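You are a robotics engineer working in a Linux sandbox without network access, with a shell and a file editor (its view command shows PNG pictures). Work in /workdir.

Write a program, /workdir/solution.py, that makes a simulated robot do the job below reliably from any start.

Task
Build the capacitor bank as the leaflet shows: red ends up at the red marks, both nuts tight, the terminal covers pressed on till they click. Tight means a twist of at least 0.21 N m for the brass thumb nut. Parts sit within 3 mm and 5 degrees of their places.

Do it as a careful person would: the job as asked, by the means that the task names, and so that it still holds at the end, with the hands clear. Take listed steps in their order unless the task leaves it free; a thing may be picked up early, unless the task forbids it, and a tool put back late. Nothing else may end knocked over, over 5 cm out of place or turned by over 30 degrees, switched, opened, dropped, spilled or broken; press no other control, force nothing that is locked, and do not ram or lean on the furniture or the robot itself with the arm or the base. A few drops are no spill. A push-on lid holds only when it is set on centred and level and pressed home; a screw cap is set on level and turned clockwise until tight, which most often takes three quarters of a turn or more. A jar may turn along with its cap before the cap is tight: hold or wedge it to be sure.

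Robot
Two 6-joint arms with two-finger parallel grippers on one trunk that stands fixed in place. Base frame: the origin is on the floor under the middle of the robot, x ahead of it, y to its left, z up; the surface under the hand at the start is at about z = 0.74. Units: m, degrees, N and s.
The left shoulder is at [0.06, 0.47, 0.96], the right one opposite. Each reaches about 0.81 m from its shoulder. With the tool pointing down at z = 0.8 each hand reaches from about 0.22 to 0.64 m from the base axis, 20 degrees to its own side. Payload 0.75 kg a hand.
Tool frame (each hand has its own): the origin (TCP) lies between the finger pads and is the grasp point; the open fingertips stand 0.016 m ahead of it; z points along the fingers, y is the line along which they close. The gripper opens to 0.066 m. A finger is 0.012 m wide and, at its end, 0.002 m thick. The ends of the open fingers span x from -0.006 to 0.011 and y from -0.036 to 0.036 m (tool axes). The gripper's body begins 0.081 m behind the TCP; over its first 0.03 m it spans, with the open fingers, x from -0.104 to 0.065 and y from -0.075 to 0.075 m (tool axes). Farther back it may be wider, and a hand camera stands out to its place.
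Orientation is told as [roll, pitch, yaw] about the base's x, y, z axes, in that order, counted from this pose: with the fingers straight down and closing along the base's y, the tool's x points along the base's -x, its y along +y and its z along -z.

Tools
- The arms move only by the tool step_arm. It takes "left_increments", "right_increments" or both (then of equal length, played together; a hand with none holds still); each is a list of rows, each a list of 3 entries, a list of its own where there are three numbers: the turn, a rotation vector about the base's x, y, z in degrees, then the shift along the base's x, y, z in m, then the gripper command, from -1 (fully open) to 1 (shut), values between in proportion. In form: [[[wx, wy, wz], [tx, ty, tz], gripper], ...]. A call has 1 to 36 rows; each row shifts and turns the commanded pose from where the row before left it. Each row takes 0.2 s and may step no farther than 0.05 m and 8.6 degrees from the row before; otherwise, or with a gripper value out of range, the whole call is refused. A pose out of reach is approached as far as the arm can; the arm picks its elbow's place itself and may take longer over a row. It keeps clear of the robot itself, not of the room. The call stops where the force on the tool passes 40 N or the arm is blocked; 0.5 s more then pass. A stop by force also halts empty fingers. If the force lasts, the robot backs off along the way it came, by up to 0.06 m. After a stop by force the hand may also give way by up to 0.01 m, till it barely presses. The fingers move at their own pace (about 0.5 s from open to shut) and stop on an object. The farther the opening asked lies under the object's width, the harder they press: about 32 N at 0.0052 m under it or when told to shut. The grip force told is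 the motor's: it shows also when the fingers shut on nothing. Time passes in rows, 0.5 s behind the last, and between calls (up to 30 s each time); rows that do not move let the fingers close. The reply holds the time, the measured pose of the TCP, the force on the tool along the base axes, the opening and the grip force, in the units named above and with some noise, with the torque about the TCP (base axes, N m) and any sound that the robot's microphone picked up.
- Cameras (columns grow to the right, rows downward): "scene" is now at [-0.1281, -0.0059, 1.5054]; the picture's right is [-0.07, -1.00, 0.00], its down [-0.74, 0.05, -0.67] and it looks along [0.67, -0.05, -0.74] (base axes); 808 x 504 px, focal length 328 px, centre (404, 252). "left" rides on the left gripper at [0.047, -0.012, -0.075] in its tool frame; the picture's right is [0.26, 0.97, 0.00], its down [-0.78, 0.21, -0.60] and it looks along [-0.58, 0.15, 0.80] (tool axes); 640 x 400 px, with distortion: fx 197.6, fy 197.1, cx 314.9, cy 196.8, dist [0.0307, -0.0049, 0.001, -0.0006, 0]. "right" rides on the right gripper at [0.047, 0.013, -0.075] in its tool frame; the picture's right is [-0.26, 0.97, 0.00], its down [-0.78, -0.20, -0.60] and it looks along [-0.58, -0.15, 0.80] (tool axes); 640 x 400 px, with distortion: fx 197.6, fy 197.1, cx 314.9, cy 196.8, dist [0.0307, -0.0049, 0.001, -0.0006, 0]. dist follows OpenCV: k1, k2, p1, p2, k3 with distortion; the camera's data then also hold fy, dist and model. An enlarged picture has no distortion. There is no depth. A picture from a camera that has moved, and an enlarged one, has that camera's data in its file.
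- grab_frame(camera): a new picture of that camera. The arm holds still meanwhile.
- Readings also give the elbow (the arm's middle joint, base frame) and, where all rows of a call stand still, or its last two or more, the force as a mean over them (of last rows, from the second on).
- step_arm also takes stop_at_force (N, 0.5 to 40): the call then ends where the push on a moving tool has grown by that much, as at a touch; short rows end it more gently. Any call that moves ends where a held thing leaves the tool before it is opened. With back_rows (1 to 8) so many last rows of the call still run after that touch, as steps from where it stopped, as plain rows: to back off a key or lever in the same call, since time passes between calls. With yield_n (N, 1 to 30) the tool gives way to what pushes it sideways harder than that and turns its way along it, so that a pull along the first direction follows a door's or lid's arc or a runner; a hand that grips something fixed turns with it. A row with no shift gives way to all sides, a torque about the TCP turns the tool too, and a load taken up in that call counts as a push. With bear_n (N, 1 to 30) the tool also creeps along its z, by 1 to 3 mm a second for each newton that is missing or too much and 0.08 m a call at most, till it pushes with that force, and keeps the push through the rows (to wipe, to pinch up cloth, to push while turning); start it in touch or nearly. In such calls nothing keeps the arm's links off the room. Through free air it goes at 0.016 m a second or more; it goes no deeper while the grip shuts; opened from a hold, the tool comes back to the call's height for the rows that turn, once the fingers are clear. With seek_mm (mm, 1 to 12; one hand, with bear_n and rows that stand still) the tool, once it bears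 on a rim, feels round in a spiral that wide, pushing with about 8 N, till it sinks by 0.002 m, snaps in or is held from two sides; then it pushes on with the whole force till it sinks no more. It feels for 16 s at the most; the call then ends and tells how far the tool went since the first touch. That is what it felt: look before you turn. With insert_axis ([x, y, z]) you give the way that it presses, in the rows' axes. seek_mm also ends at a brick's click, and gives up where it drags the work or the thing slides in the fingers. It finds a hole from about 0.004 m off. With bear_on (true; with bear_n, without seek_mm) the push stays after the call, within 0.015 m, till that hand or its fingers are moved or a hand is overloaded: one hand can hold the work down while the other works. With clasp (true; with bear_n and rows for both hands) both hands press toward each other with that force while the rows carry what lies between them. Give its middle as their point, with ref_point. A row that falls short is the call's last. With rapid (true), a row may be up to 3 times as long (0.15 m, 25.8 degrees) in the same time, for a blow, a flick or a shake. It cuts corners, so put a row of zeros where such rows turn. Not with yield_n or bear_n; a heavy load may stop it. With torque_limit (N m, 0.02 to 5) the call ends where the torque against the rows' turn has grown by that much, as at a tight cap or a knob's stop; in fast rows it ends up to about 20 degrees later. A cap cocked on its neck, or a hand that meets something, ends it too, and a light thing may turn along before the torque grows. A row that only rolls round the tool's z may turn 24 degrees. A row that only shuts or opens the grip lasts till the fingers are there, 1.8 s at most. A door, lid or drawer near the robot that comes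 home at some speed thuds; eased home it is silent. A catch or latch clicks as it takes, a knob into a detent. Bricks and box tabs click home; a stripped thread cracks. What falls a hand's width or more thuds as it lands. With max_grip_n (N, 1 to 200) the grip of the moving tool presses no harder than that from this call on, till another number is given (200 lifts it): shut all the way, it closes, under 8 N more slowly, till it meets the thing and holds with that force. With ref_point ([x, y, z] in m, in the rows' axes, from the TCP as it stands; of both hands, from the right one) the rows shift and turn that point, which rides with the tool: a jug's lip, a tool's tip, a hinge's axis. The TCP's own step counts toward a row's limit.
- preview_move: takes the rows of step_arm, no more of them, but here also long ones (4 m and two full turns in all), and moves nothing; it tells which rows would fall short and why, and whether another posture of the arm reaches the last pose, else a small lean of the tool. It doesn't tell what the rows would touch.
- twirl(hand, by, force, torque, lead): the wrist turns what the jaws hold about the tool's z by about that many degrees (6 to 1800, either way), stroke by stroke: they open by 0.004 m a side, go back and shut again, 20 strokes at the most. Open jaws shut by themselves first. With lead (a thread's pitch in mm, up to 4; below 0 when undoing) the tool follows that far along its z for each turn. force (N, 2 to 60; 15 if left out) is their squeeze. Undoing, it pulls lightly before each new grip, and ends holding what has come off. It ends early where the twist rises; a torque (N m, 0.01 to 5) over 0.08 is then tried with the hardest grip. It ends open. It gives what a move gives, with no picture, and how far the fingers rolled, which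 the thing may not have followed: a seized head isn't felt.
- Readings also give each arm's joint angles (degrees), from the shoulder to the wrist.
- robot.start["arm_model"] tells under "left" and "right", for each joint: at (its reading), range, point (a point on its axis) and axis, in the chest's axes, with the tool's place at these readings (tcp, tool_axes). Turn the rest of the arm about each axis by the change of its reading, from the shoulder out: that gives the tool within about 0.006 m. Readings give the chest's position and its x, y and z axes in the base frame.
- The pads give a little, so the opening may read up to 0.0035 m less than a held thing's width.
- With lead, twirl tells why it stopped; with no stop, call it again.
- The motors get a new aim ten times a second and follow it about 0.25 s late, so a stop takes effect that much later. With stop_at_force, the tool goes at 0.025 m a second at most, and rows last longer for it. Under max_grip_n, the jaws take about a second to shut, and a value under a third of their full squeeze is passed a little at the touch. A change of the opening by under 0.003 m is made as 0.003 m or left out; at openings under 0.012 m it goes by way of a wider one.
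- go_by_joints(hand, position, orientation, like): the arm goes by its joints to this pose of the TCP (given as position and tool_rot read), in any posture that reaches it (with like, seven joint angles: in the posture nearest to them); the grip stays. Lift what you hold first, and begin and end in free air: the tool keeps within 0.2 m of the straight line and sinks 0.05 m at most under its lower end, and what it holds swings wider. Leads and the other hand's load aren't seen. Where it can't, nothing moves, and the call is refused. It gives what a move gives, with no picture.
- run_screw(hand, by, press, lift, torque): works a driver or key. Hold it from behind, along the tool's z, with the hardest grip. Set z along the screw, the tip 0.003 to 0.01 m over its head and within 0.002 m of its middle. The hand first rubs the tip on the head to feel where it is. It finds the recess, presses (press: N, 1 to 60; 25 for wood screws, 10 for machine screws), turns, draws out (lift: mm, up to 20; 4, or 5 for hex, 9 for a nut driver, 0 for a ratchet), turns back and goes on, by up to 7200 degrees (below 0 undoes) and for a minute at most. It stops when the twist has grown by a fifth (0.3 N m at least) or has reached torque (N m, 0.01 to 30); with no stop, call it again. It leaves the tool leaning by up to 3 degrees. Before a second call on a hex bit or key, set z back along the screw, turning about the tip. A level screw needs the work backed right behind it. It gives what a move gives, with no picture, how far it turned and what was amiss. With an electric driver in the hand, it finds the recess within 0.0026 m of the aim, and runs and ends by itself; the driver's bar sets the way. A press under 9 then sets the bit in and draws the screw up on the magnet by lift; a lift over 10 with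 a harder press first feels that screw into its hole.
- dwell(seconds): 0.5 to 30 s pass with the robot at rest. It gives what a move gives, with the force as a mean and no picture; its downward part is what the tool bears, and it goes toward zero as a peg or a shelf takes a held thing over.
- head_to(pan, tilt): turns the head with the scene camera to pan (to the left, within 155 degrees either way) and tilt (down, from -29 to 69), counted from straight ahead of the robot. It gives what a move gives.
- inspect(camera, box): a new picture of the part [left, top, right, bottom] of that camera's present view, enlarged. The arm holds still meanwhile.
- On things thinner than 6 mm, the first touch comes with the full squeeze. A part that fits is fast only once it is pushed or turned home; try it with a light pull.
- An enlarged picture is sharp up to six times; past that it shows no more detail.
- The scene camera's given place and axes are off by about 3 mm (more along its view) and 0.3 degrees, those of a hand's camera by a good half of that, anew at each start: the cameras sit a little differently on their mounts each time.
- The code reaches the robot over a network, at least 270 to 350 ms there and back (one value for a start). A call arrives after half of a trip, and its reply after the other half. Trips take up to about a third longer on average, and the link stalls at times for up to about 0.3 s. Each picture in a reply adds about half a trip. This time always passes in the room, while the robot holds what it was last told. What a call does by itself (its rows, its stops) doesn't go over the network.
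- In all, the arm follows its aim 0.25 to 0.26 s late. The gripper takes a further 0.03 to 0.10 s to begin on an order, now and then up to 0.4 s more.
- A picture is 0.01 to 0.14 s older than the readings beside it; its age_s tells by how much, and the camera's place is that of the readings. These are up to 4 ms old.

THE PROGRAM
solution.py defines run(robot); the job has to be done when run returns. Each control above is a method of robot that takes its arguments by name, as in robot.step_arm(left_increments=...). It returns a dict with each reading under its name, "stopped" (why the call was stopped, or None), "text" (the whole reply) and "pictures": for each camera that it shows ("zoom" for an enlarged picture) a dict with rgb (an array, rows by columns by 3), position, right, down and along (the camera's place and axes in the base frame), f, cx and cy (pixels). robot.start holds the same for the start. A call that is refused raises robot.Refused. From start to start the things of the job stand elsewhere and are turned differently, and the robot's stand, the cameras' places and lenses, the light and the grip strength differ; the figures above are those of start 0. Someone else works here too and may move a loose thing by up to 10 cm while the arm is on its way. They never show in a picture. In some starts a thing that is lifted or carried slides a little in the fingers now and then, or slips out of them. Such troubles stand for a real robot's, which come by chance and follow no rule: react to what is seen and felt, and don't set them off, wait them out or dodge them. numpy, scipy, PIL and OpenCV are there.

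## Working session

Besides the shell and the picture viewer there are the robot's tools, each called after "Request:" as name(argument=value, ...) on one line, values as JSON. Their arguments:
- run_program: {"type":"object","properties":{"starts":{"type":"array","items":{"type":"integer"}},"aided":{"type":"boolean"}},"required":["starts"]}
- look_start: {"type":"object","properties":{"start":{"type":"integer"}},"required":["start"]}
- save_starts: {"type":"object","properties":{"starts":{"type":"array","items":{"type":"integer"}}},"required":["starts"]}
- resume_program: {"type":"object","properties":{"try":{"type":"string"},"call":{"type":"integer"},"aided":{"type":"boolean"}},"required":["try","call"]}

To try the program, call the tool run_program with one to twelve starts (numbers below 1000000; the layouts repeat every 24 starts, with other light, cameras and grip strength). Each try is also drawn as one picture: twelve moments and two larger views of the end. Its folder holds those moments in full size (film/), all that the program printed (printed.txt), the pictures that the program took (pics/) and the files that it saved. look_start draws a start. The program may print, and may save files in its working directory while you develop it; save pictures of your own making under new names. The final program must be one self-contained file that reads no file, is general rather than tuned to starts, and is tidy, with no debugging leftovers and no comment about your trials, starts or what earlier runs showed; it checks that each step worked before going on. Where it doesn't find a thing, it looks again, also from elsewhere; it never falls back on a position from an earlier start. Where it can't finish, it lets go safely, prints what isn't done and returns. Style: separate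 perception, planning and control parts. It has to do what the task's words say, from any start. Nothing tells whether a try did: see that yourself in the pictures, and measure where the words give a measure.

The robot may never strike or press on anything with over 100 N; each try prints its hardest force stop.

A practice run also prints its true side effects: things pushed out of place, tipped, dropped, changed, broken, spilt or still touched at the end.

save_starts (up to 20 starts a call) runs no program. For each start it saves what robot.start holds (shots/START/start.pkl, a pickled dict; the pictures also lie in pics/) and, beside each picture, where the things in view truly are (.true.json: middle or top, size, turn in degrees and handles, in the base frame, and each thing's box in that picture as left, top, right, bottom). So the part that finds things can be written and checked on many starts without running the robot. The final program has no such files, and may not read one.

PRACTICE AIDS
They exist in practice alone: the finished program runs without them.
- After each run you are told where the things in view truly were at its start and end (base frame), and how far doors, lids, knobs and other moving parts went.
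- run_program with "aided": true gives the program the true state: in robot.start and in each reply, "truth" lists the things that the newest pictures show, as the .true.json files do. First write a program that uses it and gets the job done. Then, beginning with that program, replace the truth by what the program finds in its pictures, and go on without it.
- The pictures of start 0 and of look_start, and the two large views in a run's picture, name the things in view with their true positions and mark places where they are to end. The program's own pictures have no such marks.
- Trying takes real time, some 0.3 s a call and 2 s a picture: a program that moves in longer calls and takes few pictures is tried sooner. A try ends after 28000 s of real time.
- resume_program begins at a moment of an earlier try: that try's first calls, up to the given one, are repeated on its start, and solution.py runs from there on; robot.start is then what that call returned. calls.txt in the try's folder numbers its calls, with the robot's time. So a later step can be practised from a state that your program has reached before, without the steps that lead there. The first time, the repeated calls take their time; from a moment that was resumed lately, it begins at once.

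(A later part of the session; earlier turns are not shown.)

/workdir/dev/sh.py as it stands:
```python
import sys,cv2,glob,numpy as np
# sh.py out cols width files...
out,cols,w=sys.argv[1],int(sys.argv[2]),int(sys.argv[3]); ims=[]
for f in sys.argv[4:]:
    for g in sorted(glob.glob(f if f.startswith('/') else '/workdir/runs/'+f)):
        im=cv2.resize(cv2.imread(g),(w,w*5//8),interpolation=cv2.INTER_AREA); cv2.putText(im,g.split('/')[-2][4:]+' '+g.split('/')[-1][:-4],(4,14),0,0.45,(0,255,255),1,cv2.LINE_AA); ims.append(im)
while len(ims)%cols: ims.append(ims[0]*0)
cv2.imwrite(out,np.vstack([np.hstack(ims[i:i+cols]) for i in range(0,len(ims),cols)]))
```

Request:
run_program(starts=[69,72,76,78,79,81,82,83,85,87,89,92])

```text
start 69: the program ran to its end; ended at 2187 s after 1355 calls; force stops 0; side effects: none; picture: runs/044_start69/film.png
truly, at the start (base frame, m): capacitor cell middle [0.318, 0.183, 0.763], turned -63.0 degrees; capacitor cell middle [0.421, 0.378, 0.792], turned 74.0 degrees; capacitor cell middle [0.623, 0.316, 0.763], turned 78.0 degrees; capacitor cell middle [0.345, 0.302, 0.792], turned 102.0 degrees; capacitor cell middle [0.497, 0.302, 0.792], turned -64.0 degrees; capacitor cell middle [0.497, 0.378, 0.792], turned 130.0 degrees; link bar middle [0.286, 0.092, 0.756], turned 1.0 degrees; link bar middle [0.286, 0.04, 0.756], turned -2.0 degrees; link bar middle [0.286, -0.012, 0.756], turned 0.0 degrees; link bar middle [0.286, -0.064, 0.756], turned 2.0 degrees; link bar middle [0.286, -0.116, 0.756], turned -1.0 degrees; cell spacer middle [0.511, -0.017, 0.759], turned -91.0 degrees; clamp bar middle [0.588, -0.019, 0.761], turned -91.0 degrees; red terminal middle [0.554, -0.266, 0.756], turned 74.0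 degrees; white terminal middle [0.432, -0.31, 0.756], turned 2.0 degrees; red terminal cover middle [0.361, -0.221, 0.751], turned -97.0 degrees
truly, at the end (base frame, m): capacitor cell middle [0.421, -0.109, 0.799], turned 150.0 degrees; capacitor cell middle [0.42, 0.098, 0.799], turned 23.0 degrees; capacitor cell middle [0.42, -0.056, 0.799], turned 151.0 degrees; capacitor cell middle [0.42, -0.005, 0.799], turned 121.0 degrees; capacitor cell middle [0.418, 0.15, 0.799], turned -90.0 degrees; capacitor cell middle [0.42, 0.048, 0.799], turned 41.0 degrees; link bar middle [0.42, 0.021, 0.756], turned -90.0 degrees; link bar middle [0.42, -0.083, 0.756], turned 90.0 degrees; cell spacer middle [0.419, 0.021, 0.821], turned -90.0 degrees; clamp bar middle [0.419, 0.021, 0.849], turned -90.0 degrees; red terminal middle [0.418, 0.15, 0.855], turned 98.0 degrees; white terminal middle [0.421, -0.109, 0.855], turned 16.0 degrees; red terminal cover middle [0.418, 0.15, 0.867], turned -128.0 degrees; brass thumb nut middle [0.421, -0.163, 0.86], turned 75.0 degrees; black terminal cover middle [0.421, -0.109, 0.867], turned 50.0 degrees; brass thumb nut middle [0.419, 0.205, 0.86], turned -9.0 degrees
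The capacitor bank is built. Both covers clicked, and the wrist felt 0.42 and 0.43 N m at the nuts.

start 72: the program ran to its end; ended at 2163 s after 1323 calls; force stops 0; side effects: none; picture: runs/044_start72/film.png
truly, at the start (base frame, m): capacitor cell middle [0.32, 0.222, 0.763], turned 1.0 degrees; capacitor cell middle [0.471, 0.228, 0.792], turned 74.0 degrees; capacitor cell middle [0.355, 0.043, 0.763], turned -65.0 degrees; capacitor cell middle [0.395, 0.152, 0.792], turned 102.0 degrees; capacitor cell middle [0.657, 0.183, 0.763], turned -54.0 degrees; capacitor cell middle [0.547, 0.228, 0.792], turned 130.0 degrees; link bar middle [0.329, -0.099, 0.756], turned 3.0 degrees; link bar middle [0.331, -0.151, 0.756], turned 0.0 degrees; link bar middle [0.332, -0.203, 0.756], turned 2.0 degrees; link bar middle [0.334, -0.255, 0.756], turned 4.0 degrees; link bar middle [0.336, -0.307, 0.756], turned 1.0 degrees; cell spacer middle [0.564, -0.163, 0.759], turned -87.0 degrees; clamp bar middle [0.641, -0.159, 0.761], turned -87.0 degrees; red terminal middle [0.621, -0.398, 0.756], turned -8.0 degrees; white terminal middle [0.52, -0.456, 0.756], turned -137.0 degrees; red terminal cover middle [0.406, -0.403, 0.751], turned -105.0 degrees
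truly, at the end (base frame, m): capacitor cell middle [0.466, -0.153, 0.799], turned 152.0 degrees; capacitor cell middle [0.464, -0.101, 0.799], turned 44.0 degrees; capacitor cell middle [0.462, -0.05, 0.799], turned 152.0 degrees; capacitor cell middle [0.46, 0.001, 0.799], turned 0.0 degrees; capacitor cell middle [0.47, -0.259, 0.799], turned 152.0 degrees; capacitor cell middle [0.468, -0.206, 0.799], turned 18.0 degrees; link bar middle [0.465, -0.128, 0.756], turned 92.0 degrees; link bar middle [0.468, -0.232, 0.756], turned 92.0 degrees; cell spacer middle [0.465, -0.128, 0.821], turned -88.0 degrees; clamp bar middle [0.465, -0.129, 0.849], turned -88.0 degrees; white terminal middle [0.47, -0.258, 0.855], turned -105.0 degrees; red terminal cover middle [0.46, 0.002, 0.867], turned -107.0 degrees; brass thumb nut middle [0.459, 0.056, 0.86], turned 39.0 degrees; black terminal cover middle [0.47, -0.258, 0.867], turned -44.0 degrees; brass thumb nut middle [0.471, -0.312, 0.86], turned -141.0 degrees
The capacitor bank is built. Both covers clicked, and the wrist felt 0.42 and 0.37 N m at the nuts.

start 76: the program ran to its end; ended at 781 s after 412 calls; force stops 0; side effects: none; picture: runs/044_start76/film.png
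truly, at the start (base frame, m): capacitor cell middle [0.582, 0.287, 0.763], turned -148.0 degrees; capacitor cell middle [0.41, 0.279, 0.792], turned 73.0 degrees; capacitor cell middle [0.609, 0.186, 0.763], turned 116.0 degrees; capacitor cell middle [0.333, 0.204, 0.792], turned 101.0 degrees; capacitor cell middle [0.284, 0.084, 0.763], turned -78.0 degrees; capacitor cell middle [0.486, 0.278, 0.792], turned 129.0 degrees; link bar middle [0.319, -0.023, 0.756], turned -5.0 degrees; link bar middle [0.313, -0.075, 0.756], turned -8.0 degrees; link bar middle [0.307, -0.126, 0.756], turned -6.0 degrees; link bar middle [0.301, -0.178, 0.756], turned -4.0 degrees; link bar middle [0.295, -0.23, 0.756], turned -7.0 degrees; cell spacer middle [0.509, -0.086, 0.759], turned -91.0 degrees; clamp bar middle [0.586, -0.088, 0.761], turned -91.0 degrees; red terminal middle [0.4, -0.329, 0.756], turned -34.0 degrees; white terminal middle [0.534, -0.335, 0.756], turned 95.0 degrees; red terminal cover middle [0.356, -0.385, 0.751], turned -162.0 degrees
truly, at the end (base frame, m): capacitor cell middle [0.582, 0.287, 0.763], turned -148.0 degrees; capacitor cell middle [0.41, 0.279, 0.792], turned 73.0 degrees; capacitor cell middle [0.609, 0.186, 0.763], turned 116.0 degrees; capacitor cell middle [0.422, 0.047, 0.782], turned -1.0 degrees; capacitor cell middle [0.284, 0.084, 0.763], turned -78.0 degrees; capacitor cell middle [0.472, 0.28, 0.775], turned -38.0 degrees; link bar middle [0.421, 0.025, 0.756], turned 90.0 degrees; link bar middle [0.313, -0.075, 0.756], turned -8.0 degrees; link bar middle [0.422, -0.079, 0.756], turned 90.0 degrees; link bar middle [0.301, -0.178, 0.756], turned -4.0 degrees; link bar middle [0.421, -0.183, 0.756], turned 90.0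 degrees; cell spacer middle [0.509, -0.086, 0.759], turned -91.0 degrees; clamp bar middle [0.586, -0.088, 0.761], turned -91.0 degrees; red terminal middle [0.4, -0.329, 0.756], turned -34.0 degrees; white terminal middle [0.534, -0.335, 0.756], turned 95.0 degrees; red terminal cover middle [0.356, -0.385, 0.751], turned -162.0 degrees
Stopped, as the cell doesn't show in the hand. Not done: cell 2, cell 3, cell 4, cell 5, cell 6, spacer, top link 1, top link 2, red terminal, white terminal, clamp bar, nut 1, nut 2, tightening the nuts, red cover, black cover, clearing the hands.

start 78: the program ran to its end; ended at 2064 s after 1220 calls; force stops 0; side effects: none; picture: runs/044_start78/film.png
truly, at the start (base frame, m): capacitor cell middle [0.256, 0.288, 0.763], turned -153.0 degrees; capacitor cell middle [0.421, 0.278, 0.792], turned 74.0 degrees; capacitor cell middle [0.421, 0.202, 0.792], turned -92.0 degrees; capacitor cell middle [0.345, 0.202, 0.792], turned 102.0 degrees; capacitor cell middle [0.642, 0.218, 0.763], turned -71.0 degrees; capacitor cell middle [0.497, 0.278, 0.792], turned 130.0 degrees; link bar middle [0.307, 0.068, 0.756], turned -1.0 degrees; link bar middle [0.305, 0.016, 0.756], turned -4.0 degrees; link bar middle [0.303, -0.036, 0.756], turned -2.0 degrees; link bar middle [0.301, -0.088, 0.756], turned 0.0 degrees; link bar middle [0.299, -0.14, 0.756], turned -3.0 degrees; cell spacer middle [0.507, -0.072, 0.759], turned -90.0 degrees; clamp bar middle [0.584, -0.073, 0.761], turned -90.0 degrees; red terminal middle [0.651, -0.35, 0.756], turned 7.0 degrees; white terminal middle [0.582, -0.342, 0.756], turned -97.0 degrees; red terminal cover middle [0.328, -0.289, 0.751], turned 110.0 degrees
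truly, at the end (base frame, m): capacitor cell middle [0.421, -0.208, 0.799], turned -31.0 degrees; capacitor cell middle [0.42, -0.052, 0.799], turned 53.0 degrees; capacitor cell middle [0.419, 0.0, 0.799], turned -142.0 degrees; capacitor cell middle [0.421, -0.156, 0.799], turned 26.0 degrees; capacitor cell middle [0.421, -0.104, 0.799], turned 150.0 degrees; capacitor cell middle [0.419, 0.052, 0.799], turned -5.0 degrees; link bar middle [0.419, 0.025, 0.756], turned 90.0 degrees; link bar middle [0.42, -0.079, 0.756], turned 91.0 degrees; link bar middle [0.421, -0.183, 0.756], turned 90.0 degrees; cell spacer middle [0.42, -0.078, 0.821], turned -90.0 degrees; clamp bar middle [0.42, -0.079, 0.849], turned -90.0 degrees; red terminal middle [0.419, 0.051, 0.855], turned 45.0 degrees; white terminal middle [0.421, -0.208, 0.855], turned -40.0 degrees; red terminal cover middle [0.419, 0.051, 0.867], turned -178.0 degrees; brass thumb nut middle [0.419, 0.105, 0.86], turned -45.0 degrees; black terminal cover middle [0.421, -0.208, 0.867], turned -168.0 degrees
The capacitor bank is built. Both covers clicked, and the wrist felt 0.44 and 0.43 N m at the nuts.

start 79: the program ran to its end; ended at 1977 s after 1254 calls; force stops 1, the hardest at 40 N; side effects: none; picture: runs/044_start79/film.png
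truly, at the start (base frame, m): capacitor cell middle [0.316, 0.137, 0.763], turned -134.0 degrees; capacitor cell middle [0.507, 0.237, 0.792], turned 71.0 degrees; capacitor cell middle [0.314, 0.267, 0.763], turned -73.0 degrees; capacitor cell middle [0.427, 0.165, 0.792], turned 99.0 degrees; capacitor cell middle [0.361, 0.04, 0.763], turned -39.0 degrees; capacitor cell middle [0.583, 0.233, 0.792], turned 127.0 degrees; link bar middle [0.351, -0.029, 0.756], turned 4.0 degrees; link bar middle [0.353, -0.081, 0.756], turned 1.0 degrees; link bar middle [0.356, -0.133, 0.756], turned 3.0 degrees; link bar middle [0.358, -0.185, 0.756], turned 5.0 degrees; link bar middle [0.36, -0.237, 0.756], turned 2.0 degrees; cell spacer middle [0.57, -0.13, 0.759], turned -90.0 degrees; clamp bar middle [0.647, -0.13, 0.761], turned -90.0 degrees; red terminal middle [0.665, -0.397, 0.756], turned -147.0 degrees; white terminal middle [0.442, -0.474, 0.756], turned 105.0 degrees; red terminal cover middle [0.358, -0.34, 0.751], turned 22.0 degrees
truly, at the end (base frame, m): capacitor cell middle [0.466, -0.154, 0.799], turned 150.0 degrees; capacitor cell middle [0.465, 0.002, 0.799], turned 0.0 degrees; capacitor cell middle [0.467, -0.258, 0.799], turned 150.0 degrees; capacitor cell middle [0.465, -0.103, 0.799], turned 24.0 degrees; capacitor cell middle [0.465, -0.05, 0.799], turned -30.0 degrees; capacitor cell middle [0.467, -0.206, 0.799], turned -164.0 degrees; link bar middle [0.468, -0.233, 0.756], turned -89.0 degrees; cell spacer middle [0.466, -0.128, 0.821], turned -89.0 degrees; clamp bar middle [0.465, -0.129, 0.849], turned -89.0 degrees; red terminal middle [0.465, 0.002, 0.855], turned -109.0 degrees; white terminal middle [0.467, -0.258, 0.855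], turned 140.0 degrees; red terminal cover middle [0.465, 0.002, 0.867], turned 122.0 degrees; brass thumb nut middle [0.464, 0.055, 0.86], turned 60.0 degrees; black terminal cover middle [0.467, -0.258, 0.867], turned 5.0 degrees; brass thumb nut middle [0.468, -0.313, 0.86], turned 134.0 degrees
The capacitor bank is built. Both covers clicked, and the wrist felt 0.43 and 0.43 N m at the nuts.

start 81: the program ran to its end; ended at 2215 s after 1331 calls; force stops 0; side effects: none; picture: runs/044_start81/film.png
truly, at the start (base frame, m): capacitor cell middle [0.319, 0.228, 0.763], turned -128.0 degrees; capacitor cell middle [0.489, 0.244, 0.792], turned 76.0 degrees; capacitor cell middle [0.356, 0.04, 0.763], turned -138.0 degrees; capacitor cell middle [0.415, 0.166, 0.792], turned 104.0 degrees; capacitor cell middle [0.692, 0.183, 0.763], turned -148.0 degrees; capacitor cell middle [0.565, 0.246, 0.792], turned 132.0 degrees; link bar middle [0.337, -0.062, 0.756], turned 8.0 degrees; link bar middle [0.343, -0.113, 0.756], turned 5.0 degrees; link bar middle [0.349, -0.165, 0.756], turned 7.0 degrees; link bar middle [0.356, -0.217, 0.756], turned 9.0 degrees; link bar middle [0.362, -0.268, 0.756], turned 6.0 degrees; cell spacer middle [0.57, -0.13, 0.759], turned -90.0 degrees; clamp bar middle [0.647, -0.13, 0.761], turned -90.0 degrees; red terminal middle [0.612, -0.43, 0.756], turned 96.0 degrees; white terminal middle [0.524, -0.381, 0.756], turned -56.0 degrees; red terminal cover middle [0.307, -0.335, 0.751], turned -15.0 degrees
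truly, at the end (base frame, m): capacitor cell middle [0.468, -0.051, 0.799], turned 151.0 degrees; capacitor cell middle [0.469, -0.102, 0.799], turned 42.0 degrees; capacitor cell middle [0.47, -0.153, 0.799], turned 151.0 degrees; capacitor cell middle [0.468, 0.001, 0.799], turned -9.0 degrees; capacitor cell middle [0.472, -0.258, 0.799], turned -178.0 degrees; capacitor cell middle [0.471, -0.206, 0.799], turned -27.0 degrees; link bar middle [0.472, -0.232, 0.756], turned -89.0 degrees; cell spacer middle [0.47, -0.128, 0.821], turned -89.0 degrees; clamp bar middle [0.469, -0.129, 0.849], turned -89.0 degrees; white terminal middle [0.471, -0.258, 0.855], turned 30.0 degrees; red terminal cover middle [0.468, 0.001, 0.867], turned -71.0 degrees; brass thumb nut middle [0.467, 0.055, 0.86], turned -34.0 degrees; black terminal cover middle [0.471, -0.258, 0.867], turned 20.0 degrees; brass thumb nut middle [0.472, -0.313, 0.86], turned 124.0 degrees
The capacitor bank is built. Both covers clicked, and the wrist felt 0.41 and 0.48 N m at the nuts.

start 82: the program ran to its end; ended at 2062 s after 1278 calls; force stops 0; side effects: none; picture: runs/044_start82/film.png
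truly, at the start (base frame, m): capacitor cell middle [0.66, 0.163, 0.763], turned -169.0 degrees; capacitor cell middle [0.471, 0.228, 0.792], turned 74.0 degrees; capacitor cell middle [0.63, 0.271, 0.763], turned 9.0 degrees; capacitor cell middle [0.395, 0.152, 0.792], turned 102.0 degrees; capacitor cell middle [0.307, 0.144, 0.763], turned -146.0 degrees; capacitor cell middle [0.547, 0.228, 0.792], turned 130.0 degrees; link bar middle [0.374, 0.064, 0.756], turned 1.0 degrees; link bar middle [0.374, 0.012, 0.756], turned -2.0 degrees; link bar middle [0.373, -0.04, 0.756], turned 0.0 degrees; link bar middle [0.373, -0.092, 0.756], turned 2.0 degrees; link bar middle [0.373, -0.144, 0.756], turned -1.0 degrees; cell spacer middle [0.564, -0.153, 0.759], turned -90.0 degrees; clamp bar middle [0.641, -0.153, 0.761], turned -90.0 degrees; red terminal middle [0.578, -0.409, 0.756], turned 87.0 degrees; white terminal middle [0.652, -0.438, 0.756], turned -99.0 degrees; red terminal cover middle [0.368, -0.261, 0.751], turned -164.0 degrees
truly, at the end (base frame, m): capacitor cell middle [0.47, -0.258, 0.799], turned 150.0 degrees; capacitor cell middle [0.469, -0.102, 0.799], turned 43.0 degrees; capacitor cell middle [0.47, -0.154, 0.799], turned 149.0 degrees; capacitor cell middle [0.469, 0.001, 0.799], turned 34.0 degrees; capacitor cell middle [0.469, -0.051, 0.799], turned 151.0 degrees; capacitor cell middle [0.47, -0.206, 0.799], turned 7.0 degrees; link bar middle [0.469, -0.025, 0.756], turned 91.0 degrees; link bar middle [0.469, -0.129, 0.756], turned 91.0 degrees; link bar middle [0.469, -0.233, 0.756], turned 90.0 degrees; cell spacer middle [0.469, -0.129, 0.821], turned -90.0 degrees; clamp bar middle [0.469, -0.13, 0.849], turned -90.0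 degrees; white terminal middle [0.47, -0.259, 0.855], turned -78.0 degrees; red terminal cover middle [0.468, 0.001, 0.867], turned -95.0 degrees; brass thumb nut middle [0.47, -0.314, 0.86], turned -96.0 degrees; black terminal cover middle [0.47, -0.259, 0.867], turned -50.0 degrees; brass thumb nut middle [0.469, 0.054, 0.86], turned -18.0 degrees
The capacitor bank is built. Both covers clicked, and the wrist felt 0.43 and 0.41 N m at the nuts.

start 83: the program ran to its end; ended at 2251 s after 1483 calls; force stops 0; side effects: none; picture: runs/044_start83/film.png
truly, at the start (base frame, m): capacitor cell middle [0.313, 0.185, 0.763], turned 115.0 degrees; capacitor cell middle [0.471, 0.178, 0.792], turned 74.0 degrees; capacitor cell middle [0.67, 0.125, 0.763], turned 52.0 degrees; capacitor cell middle [0.395, 0.102, 0.792], turned 102.0 degrees; capacitor cell middle [0.323, 0.002, 0.763], turned -22.0 degrees; capacitor cell middle [0.547, 0.178, 0.792], turned 130.0 degrees; link bar middle [0.372, -0.124, 0.756], turned -9.0 degrees; link bar middle [0.364, -0.175, 0.756], turned -12.0 degrees; link bar middle [0.355, -0.227, 0.756], turned -10.0 degrees; link bar middle [0.346, -0.278, 0.756], turned -8.0 degrees; link bar middle [0.337, -0.329, 0.756], turned -11.0 degrees; cell spacer middle [0.563, -0.172, 0.759], turned -88.0 degrees; clamp bar middle [0.64, -0.169, 0.761], turned -88.0 degrees; red terminal middle [0.629, -0.521, 0.756], turned 103.0 degrees; white terminal middle [0.454, -0.564, 0.756], turned -126.0 degrees; red terminal cover middle [0.346, -0.441, 0.751], turned 18.0 degrees
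truly, at the end (base frame, m): capacitor cell middle [0.47, -0.102, 0.799], turned 150.0 degrees; capacitor cell middle [0.471, -0.05, 0.799], turned 17.0 degrees; capacitor cell middle [0.471, -0.311, 0.799], turned 93.0 degrees; capacitor cell middle [0.471, -0.153, 0.799], turned -163.0 degrees; capacitor cell middle [0.47, -0.207, 0.799], turned 150.0 degrees; capacitor cell middle [0.471, -0.258, 0.799], turned -178.0 degrees; link bar middle [0.471, -0.18, 0.756], turned 90.0 degrees; link bar middle [0.47, -0.285, 0.756], turned 90.0 degrees; cell spacer middle [0.471, -0.18, 0.821], turned -90.0 degrees; clamp bar middle [0.47, -0.182, 0.849], turned -90.0 degrees; white terminal middle [0.471, -0.311, 0.855], turned -101.0 degrees; red terminal cover middle [0.471, -0.05, 0.867], turned -21.0 degrees; brass thumb nut middle [0.47, -0.365, 0.86], turned 24.0 degrees; black terminal cover middle [0.471, -0.311, 0.867], turned 118.0 degrees; brass thumb nut middle [0.471, 0.003, 0.86], turned -40.0 degrees
The capacitor bank is built. Both covers clicked, and the wrist felt 0.46 and 0.43 N m at the nuts.

start 85: the program ran to its end; ended at 2125 s after 1309 calls; force stops 0; side effects: none; picture: runs/044_start85/film.png
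truly, at the start (base frame, m): capacitor cell middle [0.336, 0.242, 0.792], turned -127.0 degrees; capacitor cell middle [0.412, 0.233, 0.792], turned 67.0 degrees; capacitor cell middle [0.548, 0.122, 0.763], turned 64.0 degrees; capacitor cell middle [0.327, 0.167, 0.792], turned 95.0 degrees; capacitor cell middle [0.624, 0.147, 0.763], turned -138.0 degrees; capacitor cell middle [0.487, 0.224, 0.792], turned 123.0 degrees; link bar middle [0.289, -0.086, 0.756], turned 9.0 degrees; link bar middle [0.297, -0.138, 0.756], turned 6.0 degrees; link bar middle [0.304, -0.189, 0.756], turned 8.0 degrees; link bar middle [0.311, -0.241, 0.756], turned 10.0 degrees; link bar middle [0.318, -0.292, 0.756], turned 7.0 degrees; cell spacer middle [0.505, -0.137, 0.759], turned -90.0 degrees; clamp bar middle [0.582, -0.137, 0.761], turned -90.0 degrees; red terminal middle [0.57, -0.385, 0.756], turned 99.0 degrees; white terminal middle [0.424, -0.514, 0.756], turned 176.0 degrees; red terminal cover middle [0.321, -0.461, 0.751], turned -56.0 degrees
truly, at the end (base frame, m): capacitor cell middle [0.417, -0.051, 0.799], turned -120.0 degrees; capacitor cell middle [0.42, -0.207, 0.799], turned 51.0 degrees; capacitor cell middle [0.419, -0.155, 0.799], turned 121.0 degrees; capacitor cell middle [0.417, 0.001, 0.799], turned 16.0 degrees; capacitor cell middle [0.421, -0.259, 0.799], turned 120.0 degrees; capacitor cell middle [0.419, -0.102, 0.799], turned 31.0 degrees; link bar middle [0.418, -0.025, 0.756], turned -89.0 degrees; link bar middle [0.419, -0.129, 0.756], turned 91.0 degrees; link bar middle [0.42, -0.233, 0.756], turned -89.0 degrees; cell spacer middle [0.419, -0.128, 0.821], turned -89.0 degrees; clamp bar middle [0.418, -0.13, 0.849], turned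 -89.0 degrees; white terminal middle [0.421, -0.258, 0.855], turned -143.0 degrees; red terminal cover middle [0.418, 0.001, 0.867], turned -95.0 degrees; brass thumb nut middle [0.417, 0.055, 0.86], turned -171.0 degrees; black terminal cover middle [0.421, -0.258, 0.867], turned -123.0 degrees; brass thumb nut middle [0.421, -0.313, 0.86], turned -178.0 degrees
The capacitor bank is built. Both covers clicked, and the wrist felt 0.43 and 0.46 N m at the nuts.

start 87: the program ran to its end; ended at 2352 s after 1433 calls; force stops 0; side effects: none; picture: runs/044_start87/film.png
truly, at the start (base frame, m): capacitor cell middle [0.263, 0.245, 0.763], turned -74.0 degrees; capacitor cell middle [0.442, 0.274, 0.792], turned 71.0 degrees; capacitor cell middle [0.67, 0.217, 0.763], turned 67.0 degrees; capacitor cell middle [0.362, 0.203, 0.792], turned 99.0 degrees; capacitor cell middle [0.293, 0.109, 0.763], turned 126.0 degrees; capacitor cell middle [0.518, 0.269, 0.792], turned 127.0 degrees; link bar middle [0.322, -0.007, 0.756], turned 1.0 degrees; link bar middle [0.323, -0.059, 0.756], turned -2.0 degrees; link bar middle [0.323, -0.111, 0.756], turned 0.0 degrees; link bar middle [0.324, -0.163, 0.756], turned 2.0 degrees; link bar middle [0.324, -0.215, 0.756], turned -1.0 degrees; cell spacer middle [0.507, -0.122, 0.759], turned -89.0 degrees; clamp bar middle [0.584, -0.121, 0.761], turned -89.0 degrees; red terminal middle [0.491, -0.374, 0.756], turned -161.0 degrees; white terminal middle [0.388, -0.385, 0.756], turned 147.0 degrees; red terminal cover middle [0.321, -0.402, 0.751], turned -70.0 degrees
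truly, at the end (base frame, m): capacitor cell middle [0.419, -0.105, 0.799], turned 151.0 degrees; capacitor cell middle [0.418, -0.052, 0.799], turned 57.0 degrees; capacitor cell middle [0.422, -0.21, 0.799], turned -178.0 degrees; capacitor cell middle [0.416, 0.051, 0.799], turned -133.0 degrees; capacitor cell middle [0.42, -0.158, 0.799], turned 151.0 degrees; capacitor cell middle [0.417, -0.001, 0.799], turned -23.0 degrees; link bar middle [0.416, 0.024, 0.756], turned 91.0 degrees; link bar middle [0.419, -0.079, 0.756], turned 91.0 degrees; link bar middle [0.42, -0.183, 0.756], turned -89.0 degrees; cell spacer middle [0.419, -0.079, 0.821], turned -89.0 degrees; clamp bar middle [0.418, -0.081, 0.849], turned -89.0 degrees; white terminal middle [0.421, -0.209, 0.855], turned 152.0 degrees; red terminal cover middle [0.416, 0.05, 0.867], turned -102.0 degrees; brass thumb nut middle [0.416, 0.104, 0.86], turned -19.0 degrees; black terminal cover middle [0.421, -0.209, 0.867], turned 149.0 degrees; brass thumb nut middle [0.421, -0.264, 0.86], turned 176.0 degrees
The capacitor bank is built. Both covers clicked, and the wrist felt 0.42 and 0.44 N m at the nuts.

start 89: the program ran to its end; ended at 2115 s after 1247 calls; force stops 0; side effects: none; picture: runs/044_start89/film.png
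truly, at the start (base frame, m): capacitor cell middle [0.325, 0.231, 0.763], turned 75.0 degrees; capacitor cell middle [0.471, 0.228, 0.792], turned 74.0 degrees; capacitor cell middle [0.624, 0.161, 0.763], turned -41.0 degrees; capacitor cell middle [0.395, 0.152, 0.792], turned 102.0 degrees; capacitor cell middle [0.547, 0.152, 0.792], turned -64.0 degrees; capacitor cell middle [0.547, 0.228, 0.792], turned 130.0 degrees; link bar middle [0.343, -0.107, 0.756], turned -5.0 degrees; link bar middle [0.338, -0.159, 0.756], turned -8.0 degrees; link bar middle [0.333, -0.211, 0.756], turned -6.0 degrees; link bar middle [0.328, -0.262, 0.756], turned -4.0 degrees; link bar middle [0.323, -0.314, 0.756], turned -7.0 degrees; cell spacer middle [0.569, -0.143, 0.759], turned -90.0 degrees; clamp bar middle [0.646, -0.143, 0.761], turned -90.0 degrees; red terminal middle [0.589, -0.44, 0.756], turned 24.0 degrees; white terminal middle [0.719, -0.422, 0.756], turned 178.0 degrees; red terminal cover middle [0.443, -0.372, 0.751], turned 46.0 degrees
truly, at the end (base frame, m): capacitor cell middle [0.47, -0.155, 0.799], turned 150.0 degrees; capacitor cell middle [0.469, -0.102, 0.799], turned -145.0 degrees; capacitor cell middle [0.472, -0.26, 0.799], turned 121.0 degrees; capacitor cell middle [0.471, -0.206, 0.799], turned -4.0 degrees; capacitor cell middle [0.468, -0.051, 0.799], turned 25.0 degrees; capacitor cell middle [0.469, 0.001, 0.799], turned 31.0 degrees; link bar middle [0.469, -0.026, 0.756], turned 91.0 degrees; link bar middle [0.47, -0.129, 0.756], turned 91.0 degrees; link bar middle [0.471, -0.233, 0.756], turned 91.0 degrees; cell spacer middle [0.47, -0.129, 0.821], turned -89.0 degrees; clamp bar middle [0.469, -0.13, 0.849], turned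 -89.0 degrees; white terminal middle [0.472, -0.259, 0.855], turned -140.0 degrees; red terminal cover middle [0.469, 0.0, 0.867], turned 23.0 degrees; brass thumb nut middle [0.468, 0.054, 0.86], turned -145.0 degrees; black terminal cover middle [0.472, -0.259, 0.867], turned -82.0 degrees; brass thumb nut middle [0.472, -0.314, 0.86], turned 135.0 degrees
The capacitor bank is built. Both covers clicked, and the wrist felt 0.44 and 0.42 N m at the nuts.

start 92: the program ran to its end; ended at 2093 s after 1327 calls; force stops 0; side effects: none; picture: runs/044_start92/film.png
truly, at the start (base frame, m): capacitor cell middle [0.299, 0.295, 0.763], turned -138.0 degrees; capacitor cell middle [0.471, 0.278, 0.792], turned 74.0 degrees; capacitor cell middle [0.633, 0.166, 0.763], turned -110.0 degrees; capacitor cell middle [0.395, 0.202, 0.792], turned 102.0 degrees; capacitor cell middle [0.314, 0.194, 0.763], turned -144.0 degrees; capacitor cell middle [0.547, 0.278, 0.792], turned 130.0 degrees; link bar middle [0.372, 0.093, 0.756], turned 2.0 degrees; link bar middle [0.373, 0.042, 0.756], turned -1.0 degrees; link bar middle [0.374, -0.01, 0.756], turned 1.0 degrees; link bar middle [0.375, -0.062, 0.756], turned 3.0 degrees; link bar middle [0.377, -0.114, 0.756], turned 0.0 degrees; cell spacer middle [0.561, -0.092, 0.759], turned -91.0 degrees; clamp bar middle [0.638, -0.093, 0.761], turned -91.0 degrees; red terminal middle [0.556, -0.352, 0.756], turned 12.0 degrees; white terminal middle [0.551, -0.443, 0.756], turned 82.0 degrees; red terminal cover middle [0.37, -0.24, 0.751], turned 34.0 degrees
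truly, at the end (base frame, m): capacitor cell middle [0.468, -0.105, 0.799], turned 149.0 degrees; capacitor cell middle [0.467, -0.003, 0.799], turned -7.0 degrees; capacitor cell middle [0.469, -0.209, 0.799], turned 150.0 degrees; capacitor cell middle [0.468, -0.054, 0.799], turned 4.0 degrees; capacitor cell middle [0.468, -0.157, 0.799], turned 150.0 degrees; capacitor cell middle [0.467, 0.05, 0.799], turned -47.0 degrees; cell spacer middle [0.468, -0.08, 0.821], turned -90.0 degrees; clamp bar middle [0.467, -0.08, 0.849], turned -90.0 degrees; white terminal middle [0.47, -0.21, 0.855], turned 109.0 degrees; red terminal cover middle [0.467, 0.05, 0.867], turned 115.0 degrees; brass thumb nut middle [0.467, 0.104, 0.86], turned 89.0 degrees; black terminal cover middle [0.47, -0.21, 0.867], turned -17.0 degrees; brass thumb nut middle [0.469, -0.264, 0.86], turned -101.0 degrees
The capacitor bank is built. Both covers clicked, and the wrist felt 0.46 and 0.43 N m at the nuts.
```

```bash
cd /workdir/runs/044_start76; ls | head; ls pics | wc -l; ls pics | tail -5; sed -n '195,412p' calls.txt | cut -c1-110 | awk '{printf "%s | ", $0; if (NR%3==0) print ""}' | head -80
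```

```text
calls.txt
film
film.png
pics
printed.txt
solution.py
382
434_zoom.png
435_zoom.json
435_zoom.png
442_left.json
442_left.png
195 389.5 s inspect | 196 391.2 s step_arm | 197 391.5 s grab_frame | 
198 392.1 s inspect | 199 394.1 s step_arm | 200 395.4 s step_arm | 
201 397.4 s step_arm | 202 398.7 s step_arm | 203 399.8 s step_arm | 
204 400.9 s step_arm | 205 401.9 s step_arm | 206 403.0 s step_arm | 
207 403.4 s inspect | 208 404.1 s grab_frame | 209 404.7 s inspect | 
210 406.6 s step_arm | 211 408.2 s step_arm | 212 410.6 s step_arm | 
213 411.0 s inspect | 214 411.6 s grab_frame | 215 412.3 s inspect | 
216 420.1 s step_arm | 217 423.9 s step_arm | 218 424.2 s grab_frame | 
219 424.9 s inspect | 220 427.2 s step_arm | 221 427.6 s inspect | 
222 429.2 s step_arm | 223 430.4 s step_arm | 224 431.5 s step_arm | 
225 433.2 s step_arm | 226 435.6 s step_arm | 227 436.0 s inspect | 
228 444.6 s step_arm | 229 445.0 s grab_frame | 230 445.7 s inspect | 
231 446.4 s inspect | 232 448.7 s step_arm | 233 449.1 s grab_frame | 
234 449.8 s inspect | 235 450.6 s inspect | 236 452.6 s step_arm | 
237 454.3 s step_arm | 238 455.4 s step_arm | 239 457.1 s step_arm | 
240 458.7 s step_arm | 241 460.1 s step_arm | 242 462.4 s step_arm | 
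243 463.8 s step_arm | 244 464.2 s inspect | 245 464.9 s grab_frame | 
246 465.5 s inspect | 247 466.2 s inspect | 248 466.8 s inspect | 
249 469.0 s step_arm | 250 469.3 s grab_frame | 251 470.1 s inspect | 
252 470.8 s inspect | 253 478.1 s step_arm | 254 480.0 s step_arm | 
255 481.9 s step_arm | 256 483.6 s step_arm | 257 484.9 s step_arm | 
258 486.4 s step_arm | 259 487.5 s step_arm | 260 488.6 s step_arm | 
261 488.9 s inspect | 262 489.6 s grab_frame | 263 490.3 s inspect | 
264 490.9 s inspect | 265 491.6 s inspect | 266 492.2 s inspect | 
267 492.9 s inspect | 268 495.4 s step_arm | 269 495.8 s grab_frame | 
270 496.5 s inspect | 271 497.2 s inspect | 272 500.4 s step_arm | 
273 502.4 s step_arm | 274 504.5 s step_arm | 275 505.6 s step_arm | 
276 506.6 s step_arm | 277 507.0 s inspect | 278 507.6 s grab_frame | 
279 508.3 s inspect | 280 508.9 s inspect | 281 509.6 s inspect | 
282 510.3 s inspect | 283 510.9 s inspect | 284 511.6 s inspect | 
285 512.2 s inspect | 286 514.6 s step_arm | 287 516.4 s step_arm | 
288 518.6 s step_arm | 289 520.5 s step_arm | 290 521.5 s go_by_joints | 
291 530.0 s step_arm | 292 531.8 s step_arm | 293 532.9 s go_by_joints | 
294 533.3 s grab_frame | 295 533.8 s inspect | 296 534.4 s inspect | 
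297 534.9 s inspect | 298 535.4 s inspect | 299 536.0 s inspect | 
300 536.5 s inspect | 301 548.4 s step_arm | 302 555.1 s step_arm | 
303 555.5 s inspect | 304 556.2 s inspect | 305 556.9 s inspect | 
306 557.6 s inspect | 307 558.2 s inspect | 308 558.9 s inspect | 
309 561.2 s step_arm | 310 562.6 s step_arm | 311 564.9 s step_arm | 
312 572.0 s step_arm | 313 573.1 s go_by_joints | 314 578.6 s step_arm | 
315 579.8 s go_by_joints | 316 580.1 s grab_frame | 317 580.7 s inspect | 
318 581.2 s inspect | 319 581.7 s inspect | 320 582.2 s inspect | 
321 582.8 s inspect | 322 583.3 s inspect | 323 595.5 s step_arm | 
324 602.0 s step_arm | 325 602.3 s inspect | 326 603.0 s inspect | 
327 603.7 s inspect | 328 604.4 s inspect | 329 605.0 s inspect | 
330 605.7 s inspect | 331 608.1 s step_arm | 332 609.5 s step_arm | 
333 611.2 s step_arm | 334 618.6 s step_arm | 335 619.7 s go_by_joints | 
336 625.3 s step_arm | 337 626.3 s go_by_joints | 338 626.7 s grab_frame | 
339 627.2 s inspect | 340 627.7 s inspect | 341 628.2 s inspect | 
342 628.8 s inspect | 343 629.3 s inspect | 344 629.8 s inspect | 
345 641.5 s step_arm | 346 648.1 s step_arm | 347 648.5 s inspect | 
348 649.2 s inspect | 349 649.8 s inspect | 350 650.5 s inspect | 
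351 651.1 s inspect | 352 651.8 s inspect | 353 654.4 s step_arm | 
354 655.8 s step_arm | 355 658.1 s step_arm | 356 664.6 s step_arm | 
357 665.7 s go_by_joints | 358 671.2 s step_arm | 359 672.3 s go_by_joints | 
360 672.7 s grab_frame | 361 673.2 s inspect | 362 673.8 s inspect | 
363 674.3 s inspect | 364 674.8 s inspect | 365 675.3 s inspect | 
366 675.9 s inspect | 367 687.6 s step_arm | 368 694.2 s step_arm | 
369 694.6 s inspect | 370 695.2 s inspect | 371 695.9 s inspect | 
372 696.6 s inspect | 373 697.2 s inspect | 374 697.9 s inspect | 
375 700.0 s step_arm | 376 701.5 s step_arm | 377 707.3 s step_arm | 
378 708.4 s go_by_joints | 379 714.1 s step_arm | 380 715.2 s go_by_joints | 
381 715.6 s grab_frame | 382 716.1 s inspect | 383 716.6 s inspect | 
384 717.1 s inspect | 385 717.7 s inspect | 386 718.2 s inspect | 
387 718.8 s inspect | 388 730.9 s step_arm | 389 737.7 s step_arm | 
390 738.0 s inspect | 391 738.7 s inspect | 392 739.3 s inspect | 
393 740.0 s inspect | 394 740.6 s inspect | 395 741.3 s inspect | 
396 743.4 s step_arm | 397 744.9 s step_arm | 398 747.1 s step_arm | 
399 755.4 s step_arm | 400 756.5 s go_by_joints | 401 756.9 s grab_frame | 
402 758.7 s step_arm | 403 759.8 s step_arm | 404 761.1 s step_arm | 
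405 762.3 s step_arm | 406 763.6 s step_arm | 407 764.7 s step_arm | 
408 766.4 s step_arm | 409 768.8 s step_arm | 410 772.8 s step_arm | 
411 779.7 s step_arm | 412 780.8 s go_by_joints | 
```

View /workdir/runs/044_start76/film.png

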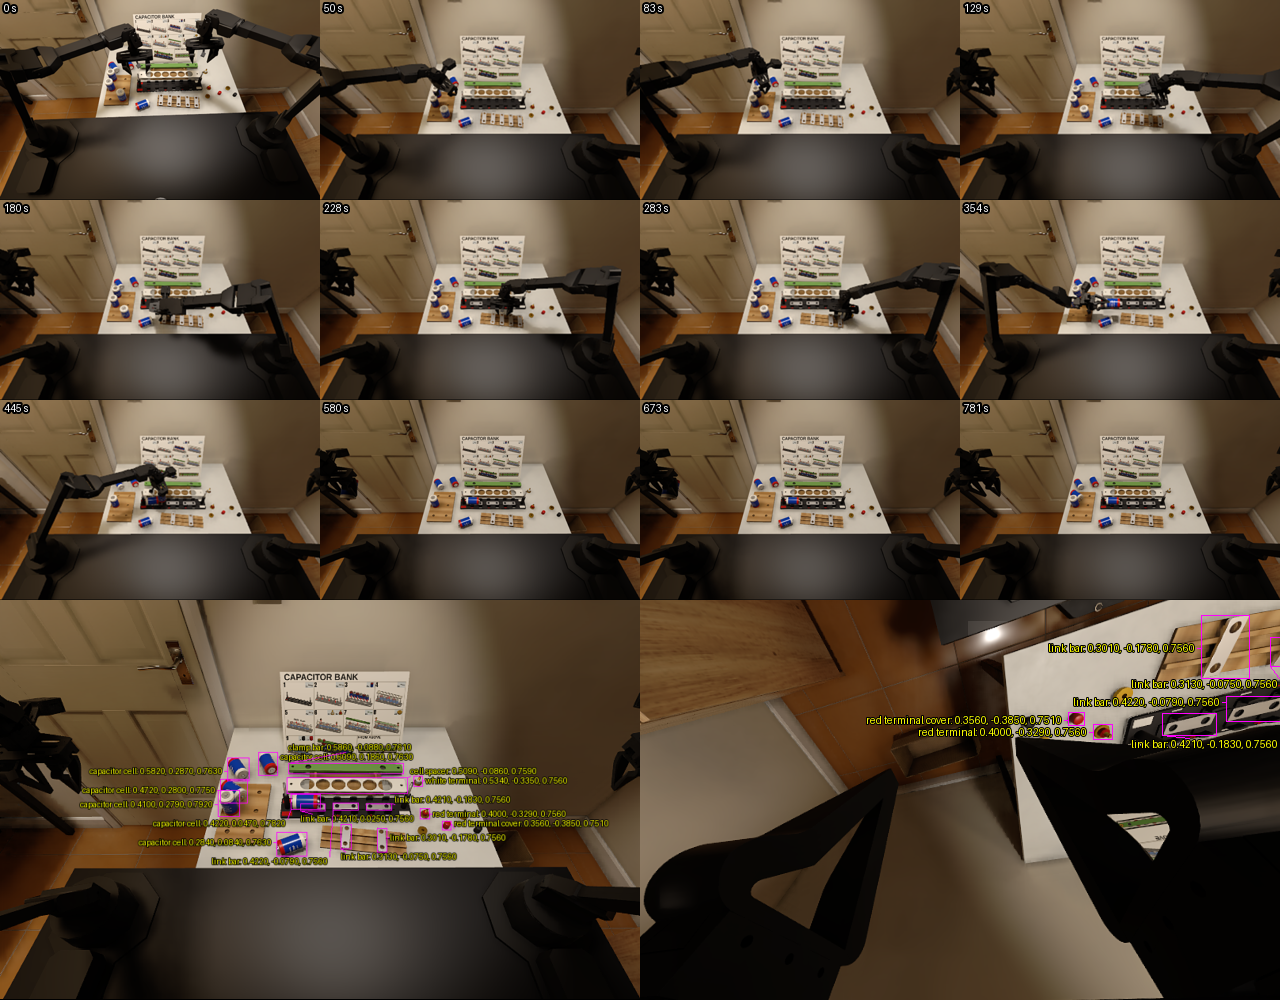

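```bash
cd /workdir/runs/044_start76; ls pics | grep png | awk -F_ '$1>=185 && $1<=320' | tr '\n' ' '; cd ../../dev; python3 sh.py /tmp/a.jpg 5 380 $(ls /workdir/runs/044_start76/pics/*.png | awk -F/ '{n=substr($NF,1,3)+0; if (n>=200 && n<=268) print}')
```

```text
185_zoom.png 190_zoom.png 191_right.png 192_zoom.png 195_left.png 196_zoom.png 199_zoom.png 205_zoom.png 209_zoom.png 211_zoom.png 213_zoom.png 221_zoom.png 224_right.png 225_zoom.png 227_right.png 228_zoom.png 238_zoom.png 239_right.png 240_zoom.png 244_zoom.png 245_right.png 246_zoom.png 250_left.png 251_zoom.png 253_zoom.png 259_zoom.png 262_left.png 263_zoom.png 264_zoom.png 266_left.png 267_zoom.png 268_zoom.png 277_zoom.png 278_left.png 279_zoom.png 280_zoom.png 281_zoom.png 284_left.png 285_zoom.png 286_zoom.png 295_zoom.png 296_left.png 297_zoom.png 298_zoom.png 299_zoom.png 300_zoom.png 301_zoom.png 304_left.png 305_zoom.png 306_zoom.png 312_zoom.png 313_left.png 314_zoom.png 315_zoom.png 316_zoom.png 317_zoom.png 318_zoom.png 319_zoom.png 320_zoom.png 
```

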